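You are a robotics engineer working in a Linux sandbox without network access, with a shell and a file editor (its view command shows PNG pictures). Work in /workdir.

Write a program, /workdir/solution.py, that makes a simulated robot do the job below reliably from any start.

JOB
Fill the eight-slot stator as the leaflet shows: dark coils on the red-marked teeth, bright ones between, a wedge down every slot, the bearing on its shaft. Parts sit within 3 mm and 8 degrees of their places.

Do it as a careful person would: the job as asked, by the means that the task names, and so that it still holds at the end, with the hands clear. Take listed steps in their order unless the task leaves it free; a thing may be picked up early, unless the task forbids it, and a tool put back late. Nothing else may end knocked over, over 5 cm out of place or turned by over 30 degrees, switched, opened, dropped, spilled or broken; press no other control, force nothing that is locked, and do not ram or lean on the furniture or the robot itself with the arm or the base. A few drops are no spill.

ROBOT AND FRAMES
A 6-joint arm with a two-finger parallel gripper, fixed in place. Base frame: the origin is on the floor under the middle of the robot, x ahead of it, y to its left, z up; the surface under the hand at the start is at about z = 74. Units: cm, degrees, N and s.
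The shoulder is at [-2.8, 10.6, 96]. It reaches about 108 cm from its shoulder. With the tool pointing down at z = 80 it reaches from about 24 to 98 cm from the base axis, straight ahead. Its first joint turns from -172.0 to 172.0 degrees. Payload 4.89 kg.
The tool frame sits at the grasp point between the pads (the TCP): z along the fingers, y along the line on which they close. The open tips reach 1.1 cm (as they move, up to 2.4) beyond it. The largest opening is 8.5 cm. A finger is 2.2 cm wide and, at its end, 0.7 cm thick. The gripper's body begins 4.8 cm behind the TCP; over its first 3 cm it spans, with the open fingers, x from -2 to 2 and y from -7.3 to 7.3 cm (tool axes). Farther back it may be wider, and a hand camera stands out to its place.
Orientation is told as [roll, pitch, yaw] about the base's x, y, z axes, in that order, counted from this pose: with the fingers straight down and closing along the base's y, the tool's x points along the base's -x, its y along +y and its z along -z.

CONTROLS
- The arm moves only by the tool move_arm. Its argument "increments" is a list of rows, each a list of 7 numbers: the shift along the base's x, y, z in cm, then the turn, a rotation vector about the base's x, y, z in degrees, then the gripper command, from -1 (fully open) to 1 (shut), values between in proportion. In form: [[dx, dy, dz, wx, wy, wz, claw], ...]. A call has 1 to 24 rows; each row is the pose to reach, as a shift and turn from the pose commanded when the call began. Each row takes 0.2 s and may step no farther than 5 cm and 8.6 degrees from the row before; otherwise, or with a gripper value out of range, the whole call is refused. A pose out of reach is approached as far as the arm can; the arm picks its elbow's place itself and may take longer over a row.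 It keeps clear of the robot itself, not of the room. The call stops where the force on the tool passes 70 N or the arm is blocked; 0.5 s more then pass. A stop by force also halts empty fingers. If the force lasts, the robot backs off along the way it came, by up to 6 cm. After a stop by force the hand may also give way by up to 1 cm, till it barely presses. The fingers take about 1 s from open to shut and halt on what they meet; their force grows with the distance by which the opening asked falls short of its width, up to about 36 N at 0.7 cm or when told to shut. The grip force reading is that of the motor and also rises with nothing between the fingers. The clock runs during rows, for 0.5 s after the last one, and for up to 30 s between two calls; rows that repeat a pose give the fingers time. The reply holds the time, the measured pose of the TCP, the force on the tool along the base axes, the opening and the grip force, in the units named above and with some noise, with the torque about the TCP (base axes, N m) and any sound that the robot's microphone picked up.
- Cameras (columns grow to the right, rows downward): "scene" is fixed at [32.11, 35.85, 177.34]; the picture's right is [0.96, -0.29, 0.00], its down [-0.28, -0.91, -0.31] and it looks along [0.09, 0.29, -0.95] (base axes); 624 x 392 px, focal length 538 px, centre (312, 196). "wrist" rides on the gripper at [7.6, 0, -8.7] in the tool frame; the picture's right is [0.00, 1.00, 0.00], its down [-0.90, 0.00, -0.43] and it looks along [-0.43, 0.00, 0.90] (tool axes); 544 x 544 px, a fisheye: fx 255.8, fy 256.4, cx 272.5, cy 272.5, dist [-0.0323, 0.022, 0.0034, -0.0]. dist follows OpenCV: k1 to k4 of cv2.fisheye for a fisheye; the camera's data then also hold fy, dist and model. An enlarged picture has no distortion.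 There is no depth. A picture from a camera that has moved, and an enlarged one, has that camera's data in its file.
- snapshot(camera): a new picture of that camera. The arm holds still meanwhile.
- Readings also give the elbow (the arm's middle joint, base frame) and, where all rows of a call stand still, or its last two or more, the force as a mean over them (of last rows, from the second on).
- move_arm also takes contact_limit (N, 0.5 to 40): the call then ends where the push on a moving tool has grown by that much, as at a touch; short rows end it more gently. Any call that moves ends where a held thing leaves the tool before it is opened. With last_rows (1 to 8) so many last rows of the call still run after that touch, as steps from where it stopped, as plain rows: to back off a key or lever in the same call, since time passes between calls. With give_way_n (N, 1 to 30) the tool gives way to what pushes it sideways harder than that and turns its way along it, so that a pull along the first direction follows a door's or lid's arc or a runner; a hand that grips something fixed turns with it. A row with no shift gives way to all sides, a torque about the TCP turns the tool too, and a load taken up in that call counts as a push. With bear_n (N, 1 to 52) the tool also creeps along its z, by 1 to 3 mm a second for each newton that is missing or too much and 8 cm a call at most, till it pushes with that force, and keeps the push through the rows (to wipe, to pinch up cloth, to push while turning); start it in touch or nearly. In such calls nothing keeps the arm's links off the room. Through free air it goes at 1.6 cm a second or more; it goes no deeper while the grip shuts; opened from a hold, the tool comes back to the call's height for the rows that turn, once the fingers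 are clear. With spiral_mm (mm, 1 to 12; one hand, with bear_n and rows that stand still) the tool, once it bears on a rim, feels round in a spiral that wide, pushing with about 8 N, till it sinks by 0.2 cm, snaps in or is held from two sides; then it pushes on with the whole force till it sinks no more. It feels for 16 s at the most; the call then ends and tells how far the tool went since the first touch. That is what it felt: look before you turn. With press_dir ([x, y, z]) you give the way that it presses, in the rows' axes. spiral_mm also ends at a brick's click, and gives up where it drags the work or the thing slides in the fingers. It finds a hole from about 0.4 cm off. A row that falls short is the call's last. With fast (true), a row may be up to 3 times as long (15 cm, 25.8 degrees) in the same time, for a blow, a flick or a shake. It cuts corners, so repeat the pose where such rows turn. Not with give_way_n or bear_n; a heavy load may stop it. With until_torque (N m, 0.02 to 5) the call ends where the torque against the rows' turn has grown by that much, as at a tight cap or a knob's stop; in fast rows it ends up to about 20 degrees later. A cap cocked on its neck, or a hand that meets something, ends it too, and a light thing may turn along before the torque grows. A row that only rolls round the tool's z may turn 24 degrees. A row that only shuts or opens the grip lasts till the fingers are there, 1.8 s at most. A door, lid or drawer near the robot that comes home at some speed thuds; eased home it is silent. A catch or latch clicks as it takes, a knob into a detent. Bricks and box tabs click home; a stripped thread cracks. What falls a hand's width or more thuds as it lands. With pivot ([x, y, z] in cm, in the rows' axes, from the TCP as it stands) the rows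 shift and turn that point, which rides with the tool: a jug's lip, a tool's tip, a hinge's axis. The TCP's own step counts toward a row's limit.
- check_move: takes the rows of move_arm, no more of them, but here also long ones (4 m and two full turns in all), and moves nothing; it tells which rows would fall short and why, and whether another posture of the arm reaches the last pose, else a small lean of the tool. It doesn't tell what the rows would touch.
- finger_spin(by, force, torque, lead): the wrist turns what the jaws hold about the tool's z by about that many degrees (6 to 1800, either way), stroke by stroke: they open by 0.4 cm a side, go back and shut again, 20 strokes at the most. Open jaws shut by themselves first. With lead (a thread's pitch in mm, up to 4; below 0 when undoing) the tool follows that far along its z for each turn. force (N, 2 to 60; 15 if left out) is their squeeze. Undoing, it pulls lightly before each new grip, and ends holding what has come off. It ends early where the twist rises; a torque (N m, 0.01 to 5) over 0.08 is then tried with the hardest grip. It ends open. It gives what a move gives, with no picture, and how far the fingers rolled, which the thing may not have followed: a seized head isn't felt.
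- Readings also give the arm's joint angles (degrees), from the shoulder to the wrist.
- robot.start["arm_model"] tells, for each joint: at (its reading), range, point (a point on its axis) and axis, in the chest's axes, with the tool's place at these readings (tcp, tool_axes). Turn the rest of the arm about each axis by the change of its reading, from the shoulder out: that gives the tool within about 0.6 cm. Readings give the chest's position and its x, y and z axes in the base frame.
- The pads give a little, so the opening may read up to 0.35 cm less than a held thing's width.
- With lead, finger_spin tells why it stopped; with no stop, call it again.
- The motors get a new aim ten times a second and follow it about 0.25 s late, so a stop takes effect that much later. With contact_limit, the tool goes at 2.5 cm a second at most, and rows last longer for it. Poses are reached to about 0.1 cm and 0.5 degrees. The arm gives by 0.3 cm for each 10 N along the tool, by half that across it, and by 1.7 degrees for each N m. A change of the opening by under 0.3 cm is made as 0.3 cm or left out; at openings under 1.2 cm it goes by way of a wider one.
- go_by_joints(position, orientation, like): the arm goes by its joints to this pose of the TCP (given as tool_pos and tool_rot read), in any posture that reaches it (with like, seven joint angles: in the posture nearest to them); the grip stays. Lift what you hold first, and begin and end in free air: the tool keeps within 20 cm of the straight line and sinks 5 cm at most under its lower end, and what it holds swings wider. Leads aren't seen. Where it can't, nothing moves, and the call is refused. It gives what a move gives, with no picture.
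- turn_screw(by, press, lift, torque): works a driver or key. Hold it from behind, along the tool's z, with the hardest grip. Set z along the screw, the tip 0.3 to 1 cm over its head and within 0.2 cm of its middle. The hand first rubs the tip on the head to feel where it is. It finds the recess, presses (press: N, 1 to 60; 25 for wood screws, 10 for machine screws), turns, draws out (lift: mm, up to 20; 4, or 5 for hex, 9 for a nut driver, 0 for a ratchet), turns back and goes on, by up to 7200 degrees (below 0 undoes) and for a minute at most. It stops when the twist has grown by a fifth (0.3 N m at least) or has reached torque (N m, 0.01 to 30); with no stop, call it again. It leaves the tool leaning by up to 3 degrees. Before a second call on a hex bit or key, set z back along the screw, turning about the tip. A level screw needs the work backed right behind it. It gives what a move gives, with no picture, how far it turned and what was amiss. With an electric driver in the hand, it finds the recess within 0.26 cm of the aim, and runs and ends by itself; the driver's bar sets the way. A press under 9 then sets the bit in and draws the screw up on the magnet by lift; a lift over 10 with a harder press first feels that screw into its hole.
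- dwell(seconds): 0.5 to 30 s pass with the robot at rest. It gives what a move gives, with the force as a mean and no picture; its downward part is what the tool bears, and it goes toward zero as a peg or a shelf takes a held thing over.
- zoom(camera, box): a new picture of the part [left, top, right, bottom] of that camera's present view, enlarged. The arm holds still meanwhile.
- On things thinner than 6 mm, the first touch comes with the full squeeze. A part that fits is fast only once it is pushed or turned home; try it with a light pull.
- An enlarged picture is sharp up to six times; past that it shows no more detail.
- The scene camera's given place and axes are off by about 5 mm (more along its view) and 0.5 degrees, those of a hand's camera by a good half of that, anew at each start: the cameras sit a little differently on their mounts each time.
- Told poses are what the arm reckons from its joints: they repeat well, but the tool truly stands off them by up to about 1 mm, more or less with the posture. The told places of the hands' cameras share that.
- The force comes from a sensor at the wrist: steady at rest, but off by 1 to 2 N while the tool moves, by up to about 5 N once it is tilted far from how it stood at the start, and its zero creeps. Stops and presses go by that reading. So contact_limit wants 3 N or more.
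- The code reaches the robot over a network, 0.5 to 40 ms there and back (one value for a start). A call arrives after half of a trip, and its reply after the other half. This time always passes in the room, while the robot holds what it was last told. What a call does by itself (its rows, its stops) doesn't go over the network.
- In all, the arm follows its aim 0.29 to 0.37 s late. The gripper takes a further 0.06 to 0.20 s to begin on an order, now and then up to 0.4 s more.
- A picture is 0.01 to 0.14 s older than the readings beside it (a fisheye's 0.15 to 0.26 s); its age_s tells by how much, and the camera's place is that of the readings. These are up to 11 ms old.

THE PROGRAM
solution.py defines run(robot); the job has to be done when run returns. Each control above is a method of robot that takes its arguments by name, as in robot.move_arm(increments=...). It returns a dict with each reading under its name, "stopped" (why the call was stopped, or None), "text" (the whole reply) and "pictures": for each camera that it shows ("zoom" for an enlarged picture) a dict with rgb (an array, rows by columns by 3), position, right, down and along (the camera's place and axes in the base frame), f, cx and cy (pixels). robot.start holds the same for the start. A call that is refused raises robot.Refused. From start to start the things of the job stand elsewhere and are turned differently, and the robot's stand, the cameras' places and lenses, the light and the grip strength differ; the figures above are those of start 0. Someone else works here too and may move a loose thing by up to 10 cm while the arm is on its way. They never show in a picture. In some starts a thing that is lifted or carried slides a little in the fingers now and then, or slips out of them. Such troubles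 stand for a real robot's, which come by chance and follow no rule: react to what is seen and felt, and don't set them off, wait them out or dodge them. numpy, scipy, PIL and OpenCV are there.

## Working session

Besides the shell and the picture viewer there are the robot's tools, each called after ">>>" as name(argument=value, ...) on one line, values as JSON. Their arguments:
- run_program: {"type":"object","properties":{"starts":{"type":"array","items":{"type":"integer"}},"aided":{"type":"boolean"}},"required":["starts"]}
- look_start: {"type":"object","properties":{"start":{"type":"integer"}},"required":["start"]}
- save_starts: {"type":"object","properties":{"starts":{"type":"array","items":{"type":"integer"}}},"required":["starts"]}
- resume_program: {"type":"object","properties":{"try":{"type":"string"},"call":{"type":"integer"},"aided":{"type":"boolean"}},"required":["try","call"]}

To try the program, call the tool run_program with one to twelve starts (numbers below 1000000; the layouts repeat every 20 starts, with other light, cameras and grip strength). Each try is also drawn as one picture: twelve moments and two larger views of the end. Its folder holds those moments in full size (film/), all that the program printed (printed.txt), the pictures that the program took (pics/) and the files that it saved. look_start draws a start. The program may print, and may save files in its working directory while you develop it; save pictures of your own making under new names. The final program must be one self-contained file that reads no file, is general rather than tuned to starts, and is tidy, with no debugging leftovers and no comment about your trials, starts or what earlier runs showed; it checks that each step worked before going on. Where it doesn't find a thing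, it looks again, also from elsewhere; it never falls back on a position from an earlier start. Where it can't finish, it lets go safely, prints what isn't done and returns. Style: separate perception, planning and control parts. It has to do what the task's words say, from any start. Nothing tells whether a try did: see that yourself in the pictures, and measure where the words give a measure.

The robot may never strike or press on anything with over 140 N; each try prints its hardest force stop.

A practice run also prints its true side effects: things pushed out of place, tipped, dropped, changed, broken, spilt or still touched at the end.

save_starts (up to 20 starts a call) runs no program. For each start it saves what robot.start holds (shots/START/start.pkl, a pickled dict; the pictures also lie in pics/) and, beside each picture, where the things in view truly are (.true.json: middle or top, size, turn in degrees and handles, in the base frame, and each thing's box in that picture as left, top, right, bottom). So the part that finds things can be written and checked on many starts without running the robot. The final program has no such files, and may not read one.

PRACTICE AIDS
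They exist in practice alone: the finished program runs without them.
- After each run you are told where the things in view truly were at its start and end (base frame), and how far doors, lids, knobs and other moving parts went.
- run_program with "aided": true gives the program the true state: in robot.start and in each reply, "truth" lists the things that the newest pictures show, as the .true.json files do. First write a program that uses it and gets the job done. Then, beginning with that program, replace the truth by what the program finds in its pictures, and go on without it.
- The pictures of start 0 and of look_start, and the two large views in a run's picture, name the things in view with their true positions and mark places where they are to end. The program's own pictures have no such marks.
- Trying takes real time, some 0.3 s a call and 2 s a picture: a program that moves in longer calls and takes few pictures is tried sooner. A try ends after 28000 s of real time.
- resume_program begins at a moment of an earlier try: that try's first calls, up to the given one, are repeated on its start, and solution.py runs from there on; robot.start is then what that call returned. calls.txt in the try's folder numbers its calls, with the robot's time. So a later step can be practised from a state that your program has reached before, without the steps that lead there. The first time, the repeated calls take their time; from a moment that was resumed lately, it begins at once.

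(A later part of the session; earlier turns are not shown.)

View /workdir/pics/a.png

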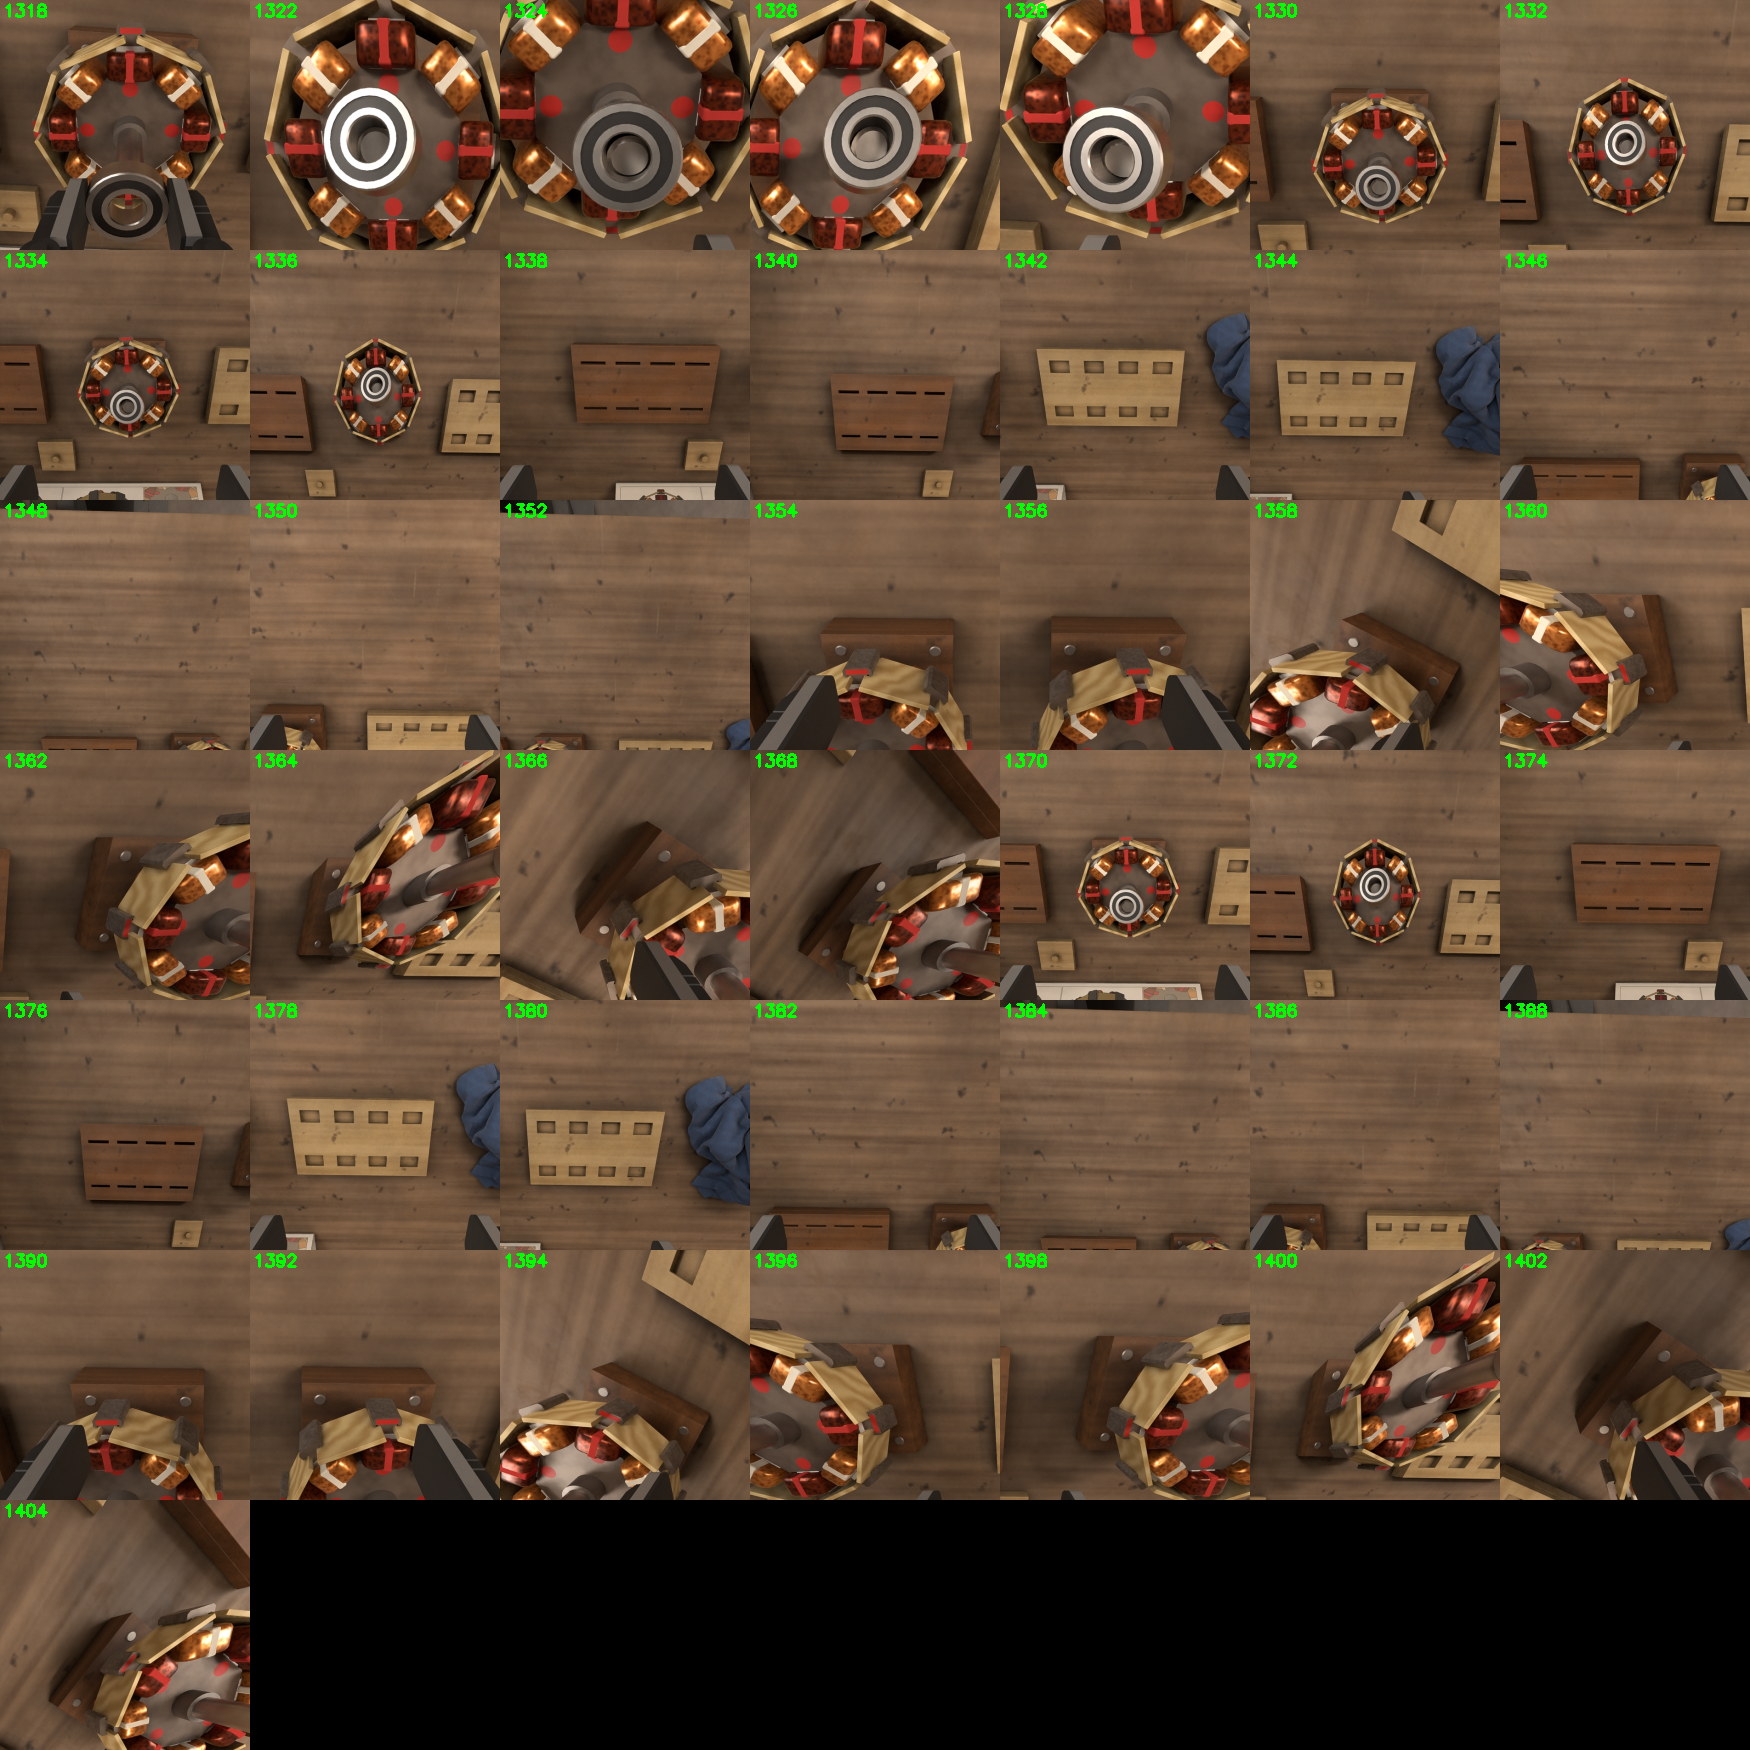

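```bash
cd /workdir; ls; wc -l src/*; cat hook.py; cat build.sh
```

```text
a.out
an1.py
an2.py
an3.py
an4.py
b.out
bak
build.sh
core.py
dbg.py
devlib.py
e1.py
e2.py
e3.py
e4.py
e5.py
ed.py
geo.py
hook.py
hook_drop.py
kit.py
lg.py
main.py
mont.py
pics
r3.sh
rep.py
rep2.py
replay.py
runs
shots
solution.py
src
start0
survey.py
t1.py
t10.py
t11.py
t12.py
t13.py
t14.py
t15.py
t16.py
t17.py
t18.py
t19.py
t2.py
t20.py
t21.py
t22.py
t23.py
t24.py
t25.py
t26.py
t27.old
t27.out
t27.py
t28.py
t3.py
t4.py
t5.py
t6.py
t7.py
t8.py
t9.py
x_ready.npy
x_stator.npy
  135 src/a_head.py
  177 src/b_shapes.py
  221 src/c_vision.py
  299 src/d_finding.py
  548 src/e_planning.py
  102 src/f_control.py
  573 src/g_job.py
   56 src/z_dev.py
 2111 total
# practice only: lets go of parts at random moments, and goes on after a failed recovery
import random
RNG = random.Random(); DROP = dict(left=None, share=0.55)
_grip = Hand.grip
def grip(self, width):
    ok = _grip(self, width); DROP['left'] = None
    return ok
_pick = Job.pick
def pick(self, part, plan):
    def armed(hand, width):
        ok = _grip(hand, width)
        share = 0.6 if part.kind is WEDGE else 0.5 if part.kind is BEARING else 0.2
        plain = abs(part.pose[2, 2]) > 0.99 and (part.kind is BEARING or foot_of(part)[2] > self.room.table + 0.7)
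        far = np.linalg.norm(place(hand_at_seat(plan))[:2] - place(hand.pose)[:2])
        DROP['left'] = RNG.uniform(2, far + 20) if ok and plain and RNG.random() < share else None
        if part.kind is BEARING: DROP['b'] = DROP.get('b', 0) + 1; DROP['left'] = DROP['left'] if DROP['b'] < 4 else None
        return ok
    Hand.grip = armed
    try: return _pick(self, part, plan)
    finally: Hand.grip = grip
Job.pick = pick; Hand.grip = grip
_move = Hand.move
def move(self, *poses, step=Hand.FAST, rest=0, **limits):
    if self.held_width and DROP['left'] is not None and not limits:
        path = [self.aim]
        for pose in poses: path += between(path[-1], pose, step, self.TURN)
        for k in range(1, len(path)):
            DROP['left'] -= separation(path[k - 1], path[k])[0]
            if DROP['left'] < 0:
                DROP['left'] = None; first = max(0, k - 18)
                if first: _move(self, *path[1:first + 1], step=9)
                ahead = (path + path[-1:] * 2)[first + 1:k + 2]
                rows = [self.row(p) for p in ahead]
                for r in rows[-2:]: r[6] = float(1 - 2 * (self.held_width + 0.7) / MAX_GAP)
                self.read(self.robot.move_arm(increments=rows)); self.aim = ahead[-1]; self.held_width = None
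                note('forced'); raise Slipped
    return _move(self, *poses, step=step, rest=rest, **limits)
Hand.move = move
_fill = Job.fill
def fill(self, kind):
    try: _fill(self, kind)
    except GiveUp as e:
        note('FAILED', why=str(e)); print('FAILED', e, STATE['calls'])
        self.room.seated += self.open_seats(kind); self.room.parts = [p for p in self.room.parts if p.kind is not kind]
        self.review = lambda kinds: None
Job.fill = fill
cd /workdir; (cat src/[a-g]_*.py; echo; echo 'def note(*a,**k): pass') > core.py; cat src/[a-z]_*.py > solution.py
```

```bash
cd /workdir; cat src/a_head.py src/b_shapes.py src/c_vision.py
```

```text
"""Fills the eight-slot stator: dark coils, bright coils, wedges, then the bearing.

Lengths are in cm, angles in degrees, forces in N. Poses are 4x4 matrices in the base frame.
The hand's frame has its origin at the TCP, y along the closing line and z from the finger
tips towards the wrist; the hand camera stands on its -x side.
"""
import functools
import itertools
from collections import namedtuple

import cv2
import numpy as np
from scipy.ndimage import map_coordinates
from scipy.optimize import least_squares
from scipy.spatial.transform import Rotation

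# ======================================================================================
# Dimensions of the kit and of the hand
# ======================================================================================

TABLE_Z = 74.0
STATOR_HEIGHT = 9.3         # top of the teeth over the table
JIG_FOOT = (5.0, 5.0, 2.5)  # half width, half depth and height of the stator's stand
TRAY_FLOOR = 1.2            # foot of a part in its tray over the table
TRAY_TOP = 2.2
LEAFLET_HEIGHT = 28.0
LEAFLET_LEAN = 13.0

# The bench stands in a corner. Seen from the robot, the walls are this far from the stator.
BACK_WALL = 38.0
RIGHT_WALL = 55.0
WINDOW_SILL = 5.0           # juts out from the right wall, on the robot's side
KIT_HALF_WIDTH = 40.0       # beyond that, clutter may lie on the bench

HUB_RADIUS = 3.4
LINER_END = 5.24
LINER_HALF_WIDTH = 0.82
TOOTH_TIP = 6.28
TOOTH_HEIGHT = 2.1
GROOVE_RADIUS = 5.43
SHAFT_TOP = 5.2
SHAFT_SHOULDER = 1.2

COIL_HALF = np.array([0.79, 1.315, 2.16])   # along the window's axis, across it, upright
COIL_WINDOW = np.array([0.86, 1.165])
WEDGE_HALF = np.array([1.9, 0.145, 1.6])    # width, thickness, height
WEDGE_HEAD = 1.1
WEDGE_BODY_HALF_WIDTH = 1.69
WEDGE_CHAMFER = 0.3
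BEARING_HALF = np.array([1.75, 1.75, 0.55])

MAX_GAP = 8.5
PAD_HALF_WIDTH = 1.1
LINK_RADIUS = 7.5

UP = np.array([0.0, 0.0, 1.0])


# ======================================================================================
# Geometry
# ======================================================================================

def frame(x=0.0, y=0.0, z=0.0, roll=0.0, pitch=0.0, yaw=0.0):
    pose = np.eye(4)
    pose[:3, :3] = Rotation.from_euler('xyz', [roll, pitch, yaw], degrees=True).as_matrix()
    pose[:3, 3] = x, y, z
    return pose


def twist(step):
    """The pose for a shift and a rotation vector."""
    pose = np.eye(4)
    pose[:3, :3] = Rotation.from_rotvec(step[3:], degrees=True).as_matrix()
    pose[:3, 3] = step[:3]
    return pose


def untwist(pose):
    return np.r_[pose[:3, 3], Rotation.from_matrix(pose[:3, :3]).as_rotvec(degrees=True)]


def inverse(pose):
    return np.linalg.inv(pose)


def apply(pose, points):
    return np.asarray(points, float) @ pose[:3, :3].T + pose[:3, 3]


def place(pose):
    return pose[:3, 3]


def shifted(pose, by):
    """The pose moved along the base's axes."""
    return frame(*by) @ pose


def blend(start, end, share):
    """The pose that share of the straight, shortest way from one pose to another."""
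    return start @ twist(share * untwist(inverse(start) @ end))


def separation(a, b):
    """The distance and the angle between two poses."""
    step = untwist(inverse(a) @ b)
    return np.linalg.norm(step[:3]), np.linalg.norm(step[3:])


def between(start, end, step, turn):
    """Poses on the straight way to `end`, at most `step` cm and `turn` degrees apart."""
    distance, angle = separation(start, end)
    count = max(1, int(np.ceil(max(distance / step, angle / turn))))
    return [blend(start, end, (k + 1) / count) for k in range(count)]


def heading(vector):
    return np.degrees(np.arctan2(vector[1], vector[0]))


def wrap(angle):
    return (angle + 180.0) % 360.0 - 180.0


def unit(vectors):
    return vectors / (np.linalg.norm(vectors, axis=-1, keepdims=True) + 1e-12)


def tilt(pose):
    return np.degrees(np.arccos(np.clip(pose[2, 2], -1, 1)))


def level_distance(a, b):
    return np.linalg.norm((np.asarray(a) - b)[..., :2], axis=-1)


# ======================================================================================
# Perception: what the things look like
# ======================================================================================

# Each edge is looked for in a mix of log R, G and B that is higher on its inner side.
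COPPER, WHITE, RED, RED_TAPE, BAMBOO, SEAL, CREASE = range(7)
CHANNELS = np.array([[0.7, 0.0, -0.7], [0.0, 0.0, 0.7], [0.8, -0.8, 0.0], [1.2, -0.4, 0.0],
                     [-0.4, 1.8, -0.4], [-0.33, -0.33, -0.33], [0.7, 0.7, 0.7]], np.float32)

Edges = namedtuple('Edges', 'point tangent outward channel')


def select(edges, keep):
    return Edges(*(field[keep] for field in edges))


def join(parts):
    return Edges(*(np.concatenate(fields) for fields in zip(*parts)))


def along_outline(corners, spacing):
    """Evenly spaced points and tangents on a closed polygon."""
    sides = np.roll(corners, -1, axis=0) - corners
    lengths = np.linalg.norm(sides, axis=1)
    ends = np.cumsum(lengths)
    at = np.arange(spacing / 2, ends[-1], spacing)
    side = np.searchsorted(ends, at)
    share = 1 - (ends[side] - at) / lengths[side]
    return corners[side] + share[:, None] * sides[side], unit(sides[side])


class Shape:
    """A thing's edges: the outlines of its convex solids and the marks on its faces."""

    def __init__(self, spacing, inset=0.0, thin=False):
        self.spacing, self.inset, self.thin = spacing, inset, thin
        self.solids = []
        self.marks = []
        self.facing = np.zeros((0, 4))

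    def add_solid(self, points, channel):
        self.solids.append((np.array(points, float), channel))

    def add_mark(self, points, tangents, outward, channel, normal, min_facing=0.25):
        """A mark shows where the cosine between its normal and the sight line is enough."""
        count = len(points)
        tangents, outward = (np.broadcast_to(v, (count, 3)) for v in (tangents, outward))
        self.marks.append(Edges(points, tangents, outward, np.full(count, channel)))
        self.facing = np.vstack([self.facing, np.tile([*normal, min_facing], (count, 1))])

    def add_line(self, start, end, outward, channel, normal, count=None, min_facing=0.25):
        start, end = np.array(start, float), np.array(end, float)
        count = count or max(2, round(np.linalg.norm(end - start) / self.spacing))
        points = start + np.outer((np.arange(count) + 0.5) / count, end - start)
        self.add_mark(points, unit(end - start), outward, channel, normal, min_facing)

    def add_circle(self, centre, radius, channel, inner_side=1, normal=UP):
        turn = np.linspace(0, 2 * np.pi, max(12, round(6.3 * radius / self.spacing)), False)
        radial = np.c_[np.cos(turn), np.sin(turn), 0 * turn]
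        self.add_mark(centre + radius * radial, np.cross(UP, radial), inner_side * radial,
                      channel, normal)

    def add_patch(self, pose, x0, x1, half_width, channel):
        """A rectangle that faces up."""
        def line(a, b, outward):
            a, b = np.array(a), np.array(b)
            ends = apply(pose, [a + 0.1 * (b - a), b - 0.1 * (b - a)])
            self.add_line(*ends, pose[:3, :3] @ outward, channel, UP)
        for x, side in ((x0, -1), (x1, 1)):
            line((x, -half_width, 0), (x, half_width, 0), (side, 0, 0))
            line((x0, side * half_width, 0), (x1, side * half_width, 0), (0, side, 0))

    def edges(self, eye):
        """The edges that show from a point given in the thing's frame."""
        found = []
        if self.marks:
            marks = join(self.marks)
            facing = (unit(eye - marks.point) * self.facing[:, :3]).sum(1)
            found.append(select(marks, facing > self.facing[:, 3]))
        sight = -unit(eye)
        right = unit(np.cross(sight, [0.31, 0.57, 0.76]))
        axes = np.array([right, np.cross(sight, right), sight])

        def flatten(points):
            seen = (points - eye) @ axes.T
            return (100 * seen[:, :2] / seen[:, 2:]).astype(np.float32)

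        solids = self.solids
        if self.thin and abs(sight[1]) > 0.75:
            # Seen face on, a thin thing's rim is in shadow and its near face is the outline.
            solids = [(solid[solid[:, 1] * eye[1] > 0], channel) for solid, channel in solids]
        hulls = [solid[cv2.convexHull(flatten(solid), returnPoints=False).ravel()]
                 for solid, _ in solids]
        for hull, (solid, channel) in zip(hulls, solids):
            points, tangents = along_outline(hull, self.spacing)
            outward = unit(np.cross(tangents, points - eye))
            outward *= np.sign((outward * (points - solid.mean(0))).sum(1))[:, None]
            keep = np.ones(len(points), bool)
            for other in (flatten(h) for h in hulls if h is not hull):
                keep &= [cv2.pointPolygonTest(other, tuple(p.tolist()), False) < 0
                         for p in flatten(points + 0.03 * outward)]
            found.append(select(Edges(points, tangents, outward,
                                      np.full(len(points), channel)), keep))
        return join(found)


def mirrored(points):
    """The points with all their mirror images in x and y."""
    return [np.multiply(p, (sx, sy, 1)) for p in points for sx in (-1, 1) for sy in (-1, 1)]


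def stator_shape(liners=True, red_marks=True):
    """Origin on the axis, level with the top of the teeth; x along a red-marked tooth."""
    shape = Shape(0.3)
    for tooth in range(8):
        pose = frame(yaw=45 * tooth)
        if liners:
            shape.add_patch(pose, HUB_RADIUS, LINER_END, LINER_HALF_WIDTH, WHITE)
        if red_marks and tooth % 2 == 0:
            shape.add_patch(pose, 5.902, 6.215, 0.606, RED)
            shape.add_circle(apply(pose, (2.744, 0, 0)), 0.476, RED)
    return shape


def coil_shape(tape):
    """Origin in the middle of the window, x along the window's axis."""
    shape = Shape(0.15, inset=0.2)
    half, corner, fillet = COIL_HALF, 0.68, 0.27
    quarter = np.radians(np.linspace(0, 90, 7))
    body = []
    for a, b, side in itertools.product(quarter, quarter, (-1, 1)):
        radius = corner - fillet + fillet * np.cos(b)
        body.append((half[0] - fillet + fillet * np.sin(b), half[1] - corner + radius * np.cos(a),
                     side * (half[2] - corner + radius * np.sin(a))))
    shape.add_solid(mirrored(body), COPPER)
    face, top = half[0] + 0.01, half[2] + 0.04
    wide, high = COIL_WINDOW
    for end, side in itertools.product((-1, 1), repeat=2):
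        shape.add_line((-0.45, 0.2 * side, top * end), (0.45, 0.2 * side, top * end),
                       (0, side, 0), tape, (0, 0, end))
        shape.add_line(*[(face * side, y, half[2] * end) for y in (-0.16, 0.16)],
                       (side, 0, 0), tape, (0.6 * -side, 0, 0.8 * end), 5, 0.75)
        shape.add_line((face * side, -0.16, high * end), (face * side, 0.16, high * end),
                       (0, 0, -end), tape, (side, 0, 0), 5)
        for edge in (-1, 1):
            ends = [(face * side, 0.235 * edge, z * end) for z in (1.3, 1.75)]
            shape.add_line(*ends, (0, edge, 0), tape, (side, 0, 0))
            # The window is bounded by the near or the far rim of each wall.
            ends = [(0.67 * side * edge, wide * end, z) for z in (-0.8, 0.8)]
            shape.add_line(*ends, (0, -end, 0), COPPER, (0.93 * side, 0.37 * end * edge, 0),
                           min_facing=0.9)
    return shape


def wedge_shape():
    """Origin in the middle of the wedge, y across its thickness, the broad head up."""
    shape = Shape(0.1, inset=0.14, thin=True)
    width, thick, top = WEDGE_HALF
    body, shoulder = WEDGE_BODY_HALF_WIDTH, top - WEDGE_HEAD
    shape.add_solid(mirrored([(width, thick, top), (width, thick, shoulder)]), BAMBOO)
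    shape.add_solid(mirrored([(body, thick, shoulder), (body, thick, WEDGE_CHAMFER - top),
                              (body - WEDGE_CHAMFER, thick, -top)]), BAMBOO)
    for side in (-1, 1):
        shape.add_line((width * side, -0.09, top), (width * side, 0.09, top), (side, 0, 0),
                       CREASE, (side, 0, 0), 3)
    return shape


def bearing_shape():
    """Origin in the middle of the bearing; its mark is the dark seal between the steel rings."""
    shape = Shape(0.2, inset=0.2)
    top = BEARING_HALF[2] * UP
    shape.add_circle(top, 1.46, SEAL)
    shape.add_circle(top, 1.06, SEAL, inner_side=-1)
    return shape


# ======================================================================================
# Perception: pictures, searching and fitting
# ======================================================================================

Fit = namedtuple('Fit', 'pose support')
Match = namedtuple('Match', 'edges pixel normal found')


class View:
    """A picture with the pose and lens of its camera (x right, y down, z along the sight)."""

    def __init__(self, rgb, pose, focal, centre, distortion=None):
        self.rgb, self.pose = rgb, pose
        self.focal, self.centre, self.distortion = np.array(focal), np.array(centre), distortion
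        self.hand = None

    @classmethod
    def of(cls, picture):
        pose = np.eye(4)
        axes = np.column_stack([picture[key] for key in ('right', 'down', 'along')])
        pose[:3, :3] = Rotation.from_matrix(axes).as_matrix()
        pose[:3, 3] = picture['position']
        return cls(picture['rgb'], pose, (picture['f'], picture.get('fy', picture['f'])),
                   (picture['cx'], picture['cy']),
                   picture['dist'] if picture.get('model') == 'fisheye' else None)

    def project(self, points, pose=None):
        pose = self.pose if pose is None else pose
        seen = (np.asarray(points, float) - place(pose)) @ pose[:3, :3]
        flat, depth = seen[..., :2], seen[..., 2:]
        if self.distortion is None:
            return self.centre + self.focal * flat / np.maximum(depth, 1e-3)
        angle = np.arctan2(np.linalg.norm(flat, axis=-1, keepdims=True), depth)
        bent = angle * (1 + sum(k * angle ** (2 * i + 2) for i, k in enumerate(self.distortion)))
        return self.centre + self.focal * bent * unit(flat)

    def shows(self, pixels, margin=0):
        size = np.array(self.rgb.shape[1::-1])
        return ((pixels >= margin) & (pixels <= size - 1 - margin)).all(-1)

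    def colours(self, pixels):
        rows_columns = [pixels[..., 1], pixels[..., 0]]
        return np.stack([map_coordinates(self.rgb[..., c], rows_columns, np.float32, 1, 'nearest')
                         for c in range(3)], -1)

    def plan(self, centre, half, scale):
        """The picture redrawn as seen straight down, at `scale` pixels a cm at centre's height."""
        middle = round(half * scale)
        steps = np.arange(-middle, middle + 1) / scale
        x, y = np.meshgrid(steps, -steps)
        pixels = self.project(np.dstack([x, y, 0 * x]) + centre).astype(np.float32)
        eye = place(self.pose)
        excess = self.focal[0] / np.linalg.norm(eye - centre) / scale
        source = cv2.GaussianBlur(self.rgb, (0, 0), 0.4 * excess) if excess > 1.5 else self.rgb
        rgb = cv2.remap(source, pixels, None, cv2.INTER_LINEAR)
        offset = (eye - centre)[:2] * (scale, -scale)
        return View(rgb, frame(*eye, roll=180), [scale * (eye[2] - centre[2])] * 2, middle + offset)

    def ground(self, pixels, z):
        """The points at height z that the pixels of an undistorted picture show."""
        flat = (np.asarray(pixels) - self.centre) / self.focal
        rays = np.concatenate([flat, np.ones_like(flat[..., :1])], -1) @ self.pose[:3, :3].T
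        return place(self.pose) + rays * (z - self.pose[2, 3]) / rays[..., 2:]


def log_colour(rgb):
    return np.log(rgb.astype(np.float32) + 10)


def visible_edges(view, shape, pose, floor):
    """A thing's edges above the height `floor`, with their pixels and outward normals."""
    edges = shape.edges(apply(inverse(pose), place(view.pose)))
    edges = select(edges, apply(pose, edges.point)[:, 2] > floor)
    pixel, ahead, out = (view.project(apply(pose, edges.point + 0.01 * step))
                         for step in (0, edges.tangent, edges.outward))
    normal = unit((ahead - pixel)[:, ::-1] * (1, -1))
    normal *= np.sign((normal * (out - pixel)).sum(1))[:, None]
    return edges, pixel, normal


def direction_weights(normal):
    """Weights that keep one long straight edge from outvoting the short ones across it."""
    alike = (normal @ normal.T) ** 8
    weights = alike.sum(1) ** -0.7
    return weights / max(weights.sum(), 1e-9)


def match_edges(view, shape, pose, reach, floor):
    """Looks for each edge within `reach` cm across its expected place."""
    edges, pixel, normal = visible_edges(view, shape, pose, floor)
    scale = view.focal[0] / np.linalg.norm(place(pose) - place(view.pose))
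    span = max(reach * scale, 2.0) + 2.5
    inside = view.shows(pixel, span)
    edges, pixel, normal = select(edges, inside), pixel[inside], normal[inside]
    steps = np.arange(-round(2 * span), round(2 * span) + 1) / 2
    line = pixel[:, None] + steps[:, None] * normal[:, None]
    sideways = normal[:, None, ::-1] * (1, -1)
    profile = sum(view.colours(line + k * sideways) for k in (-1.5, 0, 1.5)) / 3
    level = np.einsum('nsc,nc->ns', log_colour(profile), CHANNELS[edges.channel])
    drop = level[:, :-6] - level[:, 6:]
    drop = np.where(edges.channel[:, None] == CREASE, np.abs(drop), drop)
    steps, rows = steps[3:-3], np.arange(len(pixel))
    peak = (drop * (1 - 0.4 * (steps / span) ** 2)).argmax(1)
    found = (drop[rows, peak] > 0.1) & (peak > 0) & (peak < len(steps) - 1)
    change = np.linalg.norm(profile[:, 2:-4] - profile[:, 4:-2], axis=2)
    change *= np.abs(steps - steps[peak, None]) <= 2
    change = np.maximum(change - 0.5 * change.max(1, keepdims=True), 0)
    offset = (change @ steps) / (change.sum(1) + 1e-9)
    return Match(edges, pixel + offset[:, None] * normal, normal, found)


def misfit(view, match, pose, camera=None):
    """How many pixels each edge lies off the place where it was found."""
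    pixel = view.project(apply(pose, match.edges.point), camera)
    return ((pixel - match.pixel) * match.normal).sum(1)


def support(view, shape, pose, floor=-np.inf, tolerance=0.04):
    """The share of a thing's edges that the picture bears out."""
    match = match_edges(view, shape, pose, 1.5 * tolerance, floor)
    if len(match.found) < 12:
        return 0.0
    scale = view.focal[0] / np.linalg.norm(place(pose) - place(view.pose))
    close = np.abs(misfit(view, match, pose)) < max(tolerance * scale, 1.0)
    return float(direction_weights(match.normal) @ (match.found & close))


def tint(view, shape, pose, channel, floor=-np.inf):
    """The logarithms of red over green and of green over blue just inside some edges."""
    edges, _, _ = visible_edges(view, shape, pose, floor)
    edges = select(edges, edges.channel == channel)
    inside = view.project(apply(pose, edges.point - shape.inset * edges.outward))
    if not len(inside):
        return np.full(2, np.nan)
    return np.median(-np.diff(log_colour(view.colours(inside))), axis=0)


def fit(views, shape, guess, spread, floor=-np.inf, reaches=(0.3, 0.2, 0.12, 0.06, 0.04)):
    """Refines a pose; `spread` tells how far it may be off along and about its own axes."""
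    spread = np.array(spread, float)
    step = np.zeros(6)
    probes = np.diag([1e-3, 1e-3, 1e-3, 1e-2, 1e-2, 1e-2])
    for reach in reaches:
        matches = [match_edges(view, shape, guess @ twist(step), reach, floor) for view in views]
        if sum(match.found.sum() for match in matches) < 8:
            return Fit(guess, 0.0)
        shares = np.concatenate([direction_weights(m.normal) * m.found for m in matches])
        width = np.concatenate([
            np.full(len(m.found), max(0.6, 0.25 * reach * view.focal[0]
                                      / np.linalg.norm(place(guess) - place(view.pose))))
            for view, m in zip(views, matches)])

        def errors(at):
            pose = guess @ twist(at)
            return np.concatenate([misfit(v, m, pose) for v, m in zip(views, matches)])

        error = errors(step)
        slope = np.column_stack([(errors(step + p) - error) / p.max() for p in probes]) * spread
        scaled = start = step / spread
        for _ in range(6):
            left = error + slope @ (scaled - start)
            weighted = slope.T * (30 * shares / (width ** 2 + left ** 2))
            scaled = scaled - np.linalg.solve(weighted @ slope + np.eye(6), weighted @ left + scaled)
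        step = scaled * spread
    pose = guess @ twist(step)
    if len(views) == 1:
        return Fit(pose, support(views[0], shape, pose, floor))
    # The arm stands up to a millimetre off its told pose, so each view gets that much slack.
    slack = (0.04, 0.04, 0.04, 0.2, 0.2, 0.2)
    return Fit(pose, np.mean([fit([v], shape, pose, slack, floor, (0.1, 0.05))[1] for v in views]))


def edge_responses(rgb, channel):
    """For each of 16 directions, how clearly the channel falls that way near each pixel."""
    level = cv2.GaussianBlur(log_colour(rgb) @ CHANNELS[channel], (0, 0), 0.7)
    gx, gy = (cv2.Sobel(level, -1, dx, 1 - dx) / 8 for dx in (1, 0))
    known = cv2.erode(rgb.max(2), np.ones((5, 5), np.uint8)) > 0
    responses = []
    for turn in np.arange(16) * np.pi / 8:
        c, s = np.float32(np.cos(turn)), np.float32(np.sin(turn))
        fall = -(c * gx + s * gy) - 1.2 * np.abs(c * gy - s * gx)
        response = np.clip(fall / 0.08, 0, 1) * known
        responses.append(0.5 * response + 0.5 * cv2.dilate(response, np.ones((3, 3), np.uint8)))
    return responses


def spot(view, shape, attitudes, centre, half, scale, floor=-np.inf, least=0.4, apart=1.5):
    """Searches a level square for a thing in any of the attitudes; the best places come first."""
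    border = round(7 * scale)
    plan = view.plan(centre, half + 7, scale)
    size = plan.rgb.shape[0] - 2 * border
    tile = round(9 * scale) if shape.solids else size
    best = np.zeros((size, size), np.float32)
    which = np.zeros((size, size), int)
    responses = {}
    for top, left in itertools.product(range(0, size, tile), repeat=2):
        area = np.s_[top:top + tile, left:left + tile]
        rows, columns = best[area].shape
        if not plan.rgb[border:, border:][area].any():
            continue
        middle = np.array([left + columns / 2, top + rows / 2]) + border
        for index, attitude in enumerate(attitudes):
            pose = shifted(attitude, plan.ground(middle, centre[2]))
            edges, pixel, normal = visible_edges(plan, shape, pose, floor)
            corner = np.rint(np.clip(pixel - middle, -border, border)).astype(int) + border
            way = np.rint(np.arctan2(normal[:, 1], normal[:, 0]) * 8 / np.pi).astype(int) % 16
            score = np.zeros((rows, columns), np.float32)
            for (x, y), channel, k, weight in zip(corner + (left, top), edges.channel, way,
                                                  direction_weights(normal)):
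                if channel not in responses:
                    responses[channel] = edge_responses(plan.rgb, channel)
                score += np.float32(weight) * responses[channel][k][y:y + rows, x:x + columns]
            which[area][score > best[area]] = index
            np.maximum(best[area], score, out=best[area])
    window = np.ones((2 * round(apart * scale) + 1,) * 2, np.uint8)
    peaks = np.argwhere((best >= cv2.dilate(best, window)) & (best > least))
    found = [Fit(shifted(attitudes[which[y, x]], plan.ground((x + border, y + border), centre[2])),
                 float(best[y, x])) for y, x in peaks]
    return sorted(found, key=lambda f: -f.support)
```

```bash
cd /workdir; cat src/d_finding.py
```

```text
# ======================================================================================
# Perception: the stator and the parts
# ======================================================================================

# A stance is a way to lie: the direction in the part that points up, the turn after which it
# looks the same, and how far it may be tilted from that. A kind's plain `rests` are listed from
# the handiest on; `alike` are its symmetries, and `sure` is the support that proves it is there.
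Stance = namedtuple('Stance', 'up period play')
Kind = namedtuple('Kind', 'name shape half tints rests leans alike sure')
Part = namedtuple('Part', 'kind pose support')


def leaning_stances(wanted, count=80):
    """Stances spread evenly over the wanted upward directions."""
    z = 1 - (2 * np.arange(count) + 1) / count
    around = np.arange(count) * np.pi * (3 - np.sqrt(5))
    ups = np.c_[np.sqrt(1 - z * z) * np.cos(around), np.sqrt(1 - z * z) * np.sin(around), z]
    return [Stance(up, 360, 12.0) for up in ups if wanted(*up)]


def coil_kind(name, tape, tints):
    return Kind(name, coil_shape(tape), COIL_HALF, tints,
                [Stance(up, 180, 0.3) for up in np.eye(3)[[2, 0, 1]]],
                leaning_stances(lambda x, y, z: x > -0.1 and z > -0.1),
                [frame(roll=roll, yaw=yaw) for roll in (0, 180) for yaw in (0, 180)], 0.55)


# Tints: for a kind of edge, the ranges of log(red / green) and log(green / blue) inside it.
DARK_COIL = coil_kind('dark coil', RED_TAPE,
                      {COPPER: ((0.45, 1.6), (-0.1, 1.0)), RED_TAPE: ((0.65, 2.0), (-0.4, 0.6))})
BRIGHT_COIL = coil_kind('bright coil', WHITE,
                        {COPPER: ((0.25, 0.85), (0.3, 1.3)), WHITE: ((-0.2, 0.4), (-0.2, 0.5))})
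WEDGE = Kind('wedge', wedge_shape(), WEDGE_HALF, {BAMBOO: ((-0.1, 0.35), (0.15, 0.8))},
             [Stance(UP, 180, 0.3), Stance((1, 0, 0.117), 360, 0.3), Stance((0, 1, 0), 360, 0.3),
              Stance((0, 1e-6, -1), 180, 0.3)],
             leaning_stances(lambda x, y, z: y > -0.1), [frame(yaw=0), frame(yaw=180)], 0.68)
BEARING = Kind('bearing', bearing_shape(), BEARING_HALF, {SEAL: ((-0.3, 0.3), (-0.3, 0.3))},
               [Stance(UP, 1, 4.0)], [Stance((0, side, 1), 360, 12.0) for side in (0.35, 0.8, 1.7)],
               [frame(yaw=yaw) for yaw in range(0, 360, 45)], 0.55)
COILS = (DARK_COIL, BRIGHT_COIL)
KINDS = (*COILS, WEDGE, BEARING)
STATOR = stator_shape()
LINERS = stator_shape(red_marks=False)
RED_MARKS = stator_shape(liners=False)


def best_of(fits):
    return max(fits, key=lambda found: found.support, default=None)


def spot_stator(views):
    """The stator's rough pose from wide pictures, or None."""
    attitudes = [frame(yaw=yaw) for yaw in range(0, 45, 5)]
    centre = np.array([50.0, 30.0, TABLE_Z + STATOR_HEIGHT])
    return best_of(found for view in views
                   for found in spot(view, LINERS, attitudes, centre, 65, 4, least=0.5, apart=8))


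def fit_stator(view, near):
    """The stator's pose in one close picture, with x along a red tooth, or None."""
    attitudes = [frame(yaw=yaw) for yaw in range(0, 90, 3)]
    rough = best_of(spot(view, STATOR, attitudes, near, 3.5, 8, least=0.3))
    if rough is None:
        return None
    found = best_of(fit([view], STATOR, rough.pose @ frame(yaw=yaw), (1, 1, 1, 2, 2, 3),
                        reaches=(0.5, 0.3, 0.2, 0.1, 0.05)) for yaw in (0, 45))
    return found if found.support > 0.5 else None


def refit_stator(view, last, within):
    """The stator's pose from its red marks, at most `within` cm from the last one, or None."""
    attitudes = [frame(yaw=heading(last[:, 0]) + turn) for turn in range(-42, 45, 3)]
    rough = best_of(spot(view, RED_MARKS, attitudes, place(last), within, 8, least=0.3))
    found = rough and fit([view], RED_MARKS, rough.pose, (0.5, 0.5, 1e-3, 1e-3, 1e-3, 3.0))
    note('refit', off=found and inverse(last) @ found.pose, s=found and found.support)
    return found.pose if found and found.support > 0.35 else None


def follow_stator(view, last):
    """The stator's pose, close to the last one, from those marks that show past the hand."""
    return fit([view], STATOR, last, (0.2, 0.2, 1e-3, 1e-3, 1e-3, 1.5),
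               reaches=(0.25, 0.15, 0.08, 0.05))


def calibrate(views, fits):
    """The stator's pose and the camera's offset on its mount that agree with all the views."""
    matches = [match_edges(view, STATOR, found.pose, 0.06, -np.inf)
               for view, found in zip(views, fits)]

    def errors(values):
        stator, offset = fits[0].pose @ twist(values[:6]), twist(values[6:])
        slant = np.degrees(stator[2, :2]) / 0.05
        misfits = []
        for view, found, match in zip(views, fits, matches):
            quarters = round(heading((inverse(stator) @ found.pose)[:, 0]) / 90)
            pose = stator @ frame(yaw=90 * quarters)
            misfits.append(misfit(view, match, pose, view.pose @ offset)[match.found])
        return np.concatenate([*misfits, slant, values[6:]])

    values = least_squares(errors, np.zeros(12)).x
    solved = least_squares(errors, values, loss='soft_l1', f_scale=0.7)
    stator = fits[0].pose @ twist(solved.x[:6])
    level = frame(*place(stator), yaw=heading(stator[:, 0]))
    return level, twist(solved.x[6:]), float(np.median(np.abs(solved.fun)))


def find_leaflet(view, middle):
    """The foot of the leaflet near a point on the table: its frame, x away, and half its width."""
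    scale = 2
    plan = view.plan(middle, 36, scale)
    red, _, blue = np.moveaxis(log_colour(plan.rgb), 2, 0)
    points = plan.ground(np.dstack(np.meshgrid(*map(np.arange, blue.shape))), middle[2]) - middle
    usual = np.median(blue[np.linalg.norm(points, axis=2) < 17])
    pale = (blue > usual + 0.5) & (red - blue < 0.33) & (np.linalg.norm(points, axis=2) > 11)
    pale = cv2.morphologyEx(pale.astype(np.uint8), cv2.MORPH_CLOSE, np.ones((3, 3), np.uint8))
    count, labels, stats, _ = cv2.connectedComponentsWithStats(pale)
    areas = stats[1:, cv2.CC_STAT_AREA] / scale ** 2
    if count < 2 or areas.max() < 40:
        return None
    points = points[labels == 1 + areas.argmax()]
    foot = max((frame(yaw=yaw) for yaw in range(0, 360, 2)),
               key=lambda turn: (points @ turn[:3, 0]).min())
    away, along, _ = (points @ foot[:3, :3]).T
    return (shifted(foot, middle) @ frame(away.min(), (along.max() + along.min()) / 2),
            np.ptp(along) / 2 + 2)


def attitude_of(stance):
    attitude = np.eye(4)
    attitude[:3, :3] = Rotation.align_vectors([UP], [stance.up])[0].as_matrix()
    return attitude


def half_height(kind, pose):
    up = np.abs(pose[2, :3])
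    if kind is BEARING:
        up = np.array([np.hypot(*up[:2]), 0.0, up[2]])
    return up @ kind.half


def foot_of(part):
    return place(part.pose) - half_height(part.kind, part.pose) * UP


def pocket_top(kind, pose):
    """Up to where a part may be hidden in a tray."""
    height = half_height(kind, pose)
    return pose[2, 3] - height + TRAY_TOP - TRAY_FLOOR if height > 1.5 else -np.inf


def lies_flat(part):
    return part.kind is WEDGE and abs(part.pose[2, 1]) > 0.985


def find_parts(views, kind, stances, foot, half, scale, least):
    """The parts resting near `foot` on which two views agree; the surest come first."""
    parts, shape = [], kind.shape
    for stance in stances:
        attitude = attitude_of(stance)
        middle = foot + half_height(kind, attitude) * UP
        floor = pocket_top(kind, shifted(attitude, middle))
        spread = np.r_[0.5, 0.5, 0.5, np.maximum(8 * np.abs(attitude[2, :3]), stance.play)]
        attitudes = [frame(yaw=yaw) @ attitude for yaw in range(0, stance.period, 10)]
        hints = spot(views[0], shape, attitudes, middle, half, scale, floor)
        for hint in hints[:max(1, round(0.6 * half))]:
            if half > 5:
                hint = best_of(spot(views[0], shape, attitudes, place(hint.pose), 0.8, 16, floor, 0))
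            sight = place(views[0].pose) - place(hint.pose)
            guess = max((shifted(hint.pose, sight / sight[2] * rise)
                         for rise in np.arange(-1.6, 1.9, 0.2)),
                        key=lambda at: support(views[1], shape, at, pocket_top(kind, at), 0.12))
            hidden = pocket_top(kind, guess)
            found = fit(views, shape, guess, spread, hidden)
            if (found.support >= least and found.pose[2, 3] > guess[2, 3] - 0.6
                    and tints_suit(views[0], kind, found.pose, hidden)):
                parts.append(Part(kind, *found))
    return distinct(parts)


def tints_suit(view, kind, pose, floor=-np.inf):
    return all(low <= value <= high for channel, ranges in kind.tints.items()
               for value, (low, high) in zip(tint(view, kind.shape, pose, channel, floor), ranges))


def apart(thing, others, distance=2.0):
    return all(np.linalg.norm(place(thing.pose) - place(other.pose)) > distance for other in others)


def distinct(parts):
    """The parts without those that are only weaker readings of another."""
    kept = []
    for part in sorted(parts, key=lambda p: -p.support):
        if apart(part, kept):
            kept.append(part)
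    return kept


def measure_part(views, hint):
    """The part near a hint from two close views, resting plainly, askew or leaning, or None."""
    def better(best, other, margin):
        if other is None or best is None:
            return best or other
        both_flat = lies_flat(best) and lies_flat(other)
        return other if other.support > best.support + margin and not both_flat else best

    kind, foot = hint.kind, foot_of(hint)
    best = best_of(find_parts(views, kind, kind.rests, foot, 2.0, 16, 0.4))
    if best:
        floor = pocket_top(kind, best.pose)
        askew = fit(views, kind.shape, best.pose, (0.4, 0.4, 0.4, 6.0, 6.0, 6.0), floor)
        best = better(best, Part(kind, *askew), 0.06)
    if best is None or best.support < kind.sure + 0.18:
        best = better(best, best_of(find_parts(views, kind, kind.leans, foot, 2.0, 12, 0.5)), 0.08)
    return best


def measure_hold(view, kind, hold):
    """How a part sits in the fingers, and whether it has slid or swung between them."""
    def refine(guess, slide, swing):
        axes = np.abs(guess[:3, :3].T)
        spread = np.r_[axes @ (slide, 0.05, slide), axes @ (0.5, swing, 0.5)]
        return fit([view], kind.shape, view.hand @ guess, spread, reaches=(0.2, 0.12, 0.06, 0.04))

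    sight = unit(place(hold) - place(inverse(view.hand) @ view.pose))
    across = np.cross(sight, (0, 1, 0))
    unmoved = shifted(hold, -place(hold))
    trials = [frame(*(place(hold) + side * across + depth * sight), pitch=swing) @ unmoved
              for side in np.arange(-1.4, 1.5, 0.2) for depth in (-0.4, 0.3, 1.0)
              for swing in range(-28, 29, 7)]
    trials.sort(key=lambda trial: -support(view, kind.shape, view.hand @ trial, tolerance=0.1))
    kept = refine(hold, 0.06, 4.0 if kind is BEARING else 1.5)
    moved = best_of(refine(trial, 0.4, 6.0) for trial in trials[:4])
    slid = moved.support > max(kept.support + 0.12, 0.4)
    best = moved if slid else kept
    note('holdfit', kept=Fit(inverse(view.hand) @ kept.pose, kept.support), moved=Fit(inverse(view.hand) @ moved.pose, moved.support))
    return (inverse(view.hand) @ best.pose if best.support > 0.3 else hold), slid


def measure_seating(views, seat):
    """How far the part on a seat stands out from it, or None if no such part is there."""
    kind = seat.kind
    if kind is WEDGE:
        floor, spread, farthest, sag = 0.55, (0.25, 0.1, 0.3, 2.0, 2.0, 2.0), 2.2, 0.0
    elif kind is BEARING:
        floor, spread, farthest, sag = -1.0, (0.06, 0.06, 0.3, 1.0, 1.0, 3.0), 4.1, 0.0
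    else:
        floor, spread, farthest, sag = 1.1, (0.3, 0.05, 0.05, 1.5, 1.5, 3.0), 2.1, 0.1
    floor += seat.pose[2, 3]
    best = best_of(fit(views, kind.shape, shifted(seat.pose, out * seat.way - sag * UP), spread, floor)
                   for out in np.arange(0, farthest, 0.4))
    note('seating', seat=seat.name, kind=kind.name, at=seat.pose, off=inverse(seat.pose) @ best.pose, s=best.support)
    if best.support < 0.45 or not tints_suit(views[0], kind, best.pose, floor):
        return None
    corners = mirrored([kind.half * (1, 0.8, 1)]) if kind.half is COIL_HALF else [0 * UP]
    return (apply(best.pose, corners) @ seat.way).max() - (apply(seat.pose, corners) @ seat.way).max()


class Eyes:
    """Takes pictures and keeps the hand camera's calibration."""

    def __init__(self, robot, hand):
        self.robot, self.hand = robot, hand
        self.first = [View.of(picture) for picture in robot.start['pictures'].values()]
        self.lens = View.of(robot.start['pictures']['wrist'])
        self.mount = inverse(hand.pose) @ self.lens.pose
        self.offset, self.bias = np.eye(4), np.zeros(3)
        self.readings = []

    def own(self, picture):
        view = View.of(picture)
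        self.readings.append((self.hand.pose, place(view.pose) - place(self.hand.pose)))
        told = shifted(view.pose, -self.bias)
        view.hand, view.pose = told @ inverse(self.mount), told @ self.offset
        return view

    def align(self):
        """Finds by how much the camera's told places stand off the hand's told poses."""
        terms = np.vstack([np.c_[hand[:3, :3], np.eye(3, 2)] for hand, _ in self.readings])
        told = np.concatenate([camera for _, camera in self.readings])
        solved = np.linalg.lstsq(terms, told, rcond=None)[0]
        self.mount[:3, 3], self.bias[:2] = solved[:3], solved[3:]

    def wide(self):
        return self.own(self.robot.snapshot(camera='wrist')['pictures']['wrist'])

    def scene(self):
        return View.of(self.robot.snapshot(camera='scene')['pictures']['scene'])

    def close(self, point, radius):
        """An enlarged picture of the surroundings of a point."""
        camera = self.hand.pose @ self.mount @ self.offset
        middle = self.lens.project(point, camera)
        half = self.lens.focal[0] * np.arctan2(radius, np.linalg.norm(point - place(camera)))
        size = self.lens.rgb.shape[0]
        middle = np.clip(middle, half, size - half)
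        box = [int(round(edge)) for edge in np.r_[middle - half, middle + half]]
        return self.own(self.robot.zoom(camera='wrist', box=box)['pictures']['zoom'])
```

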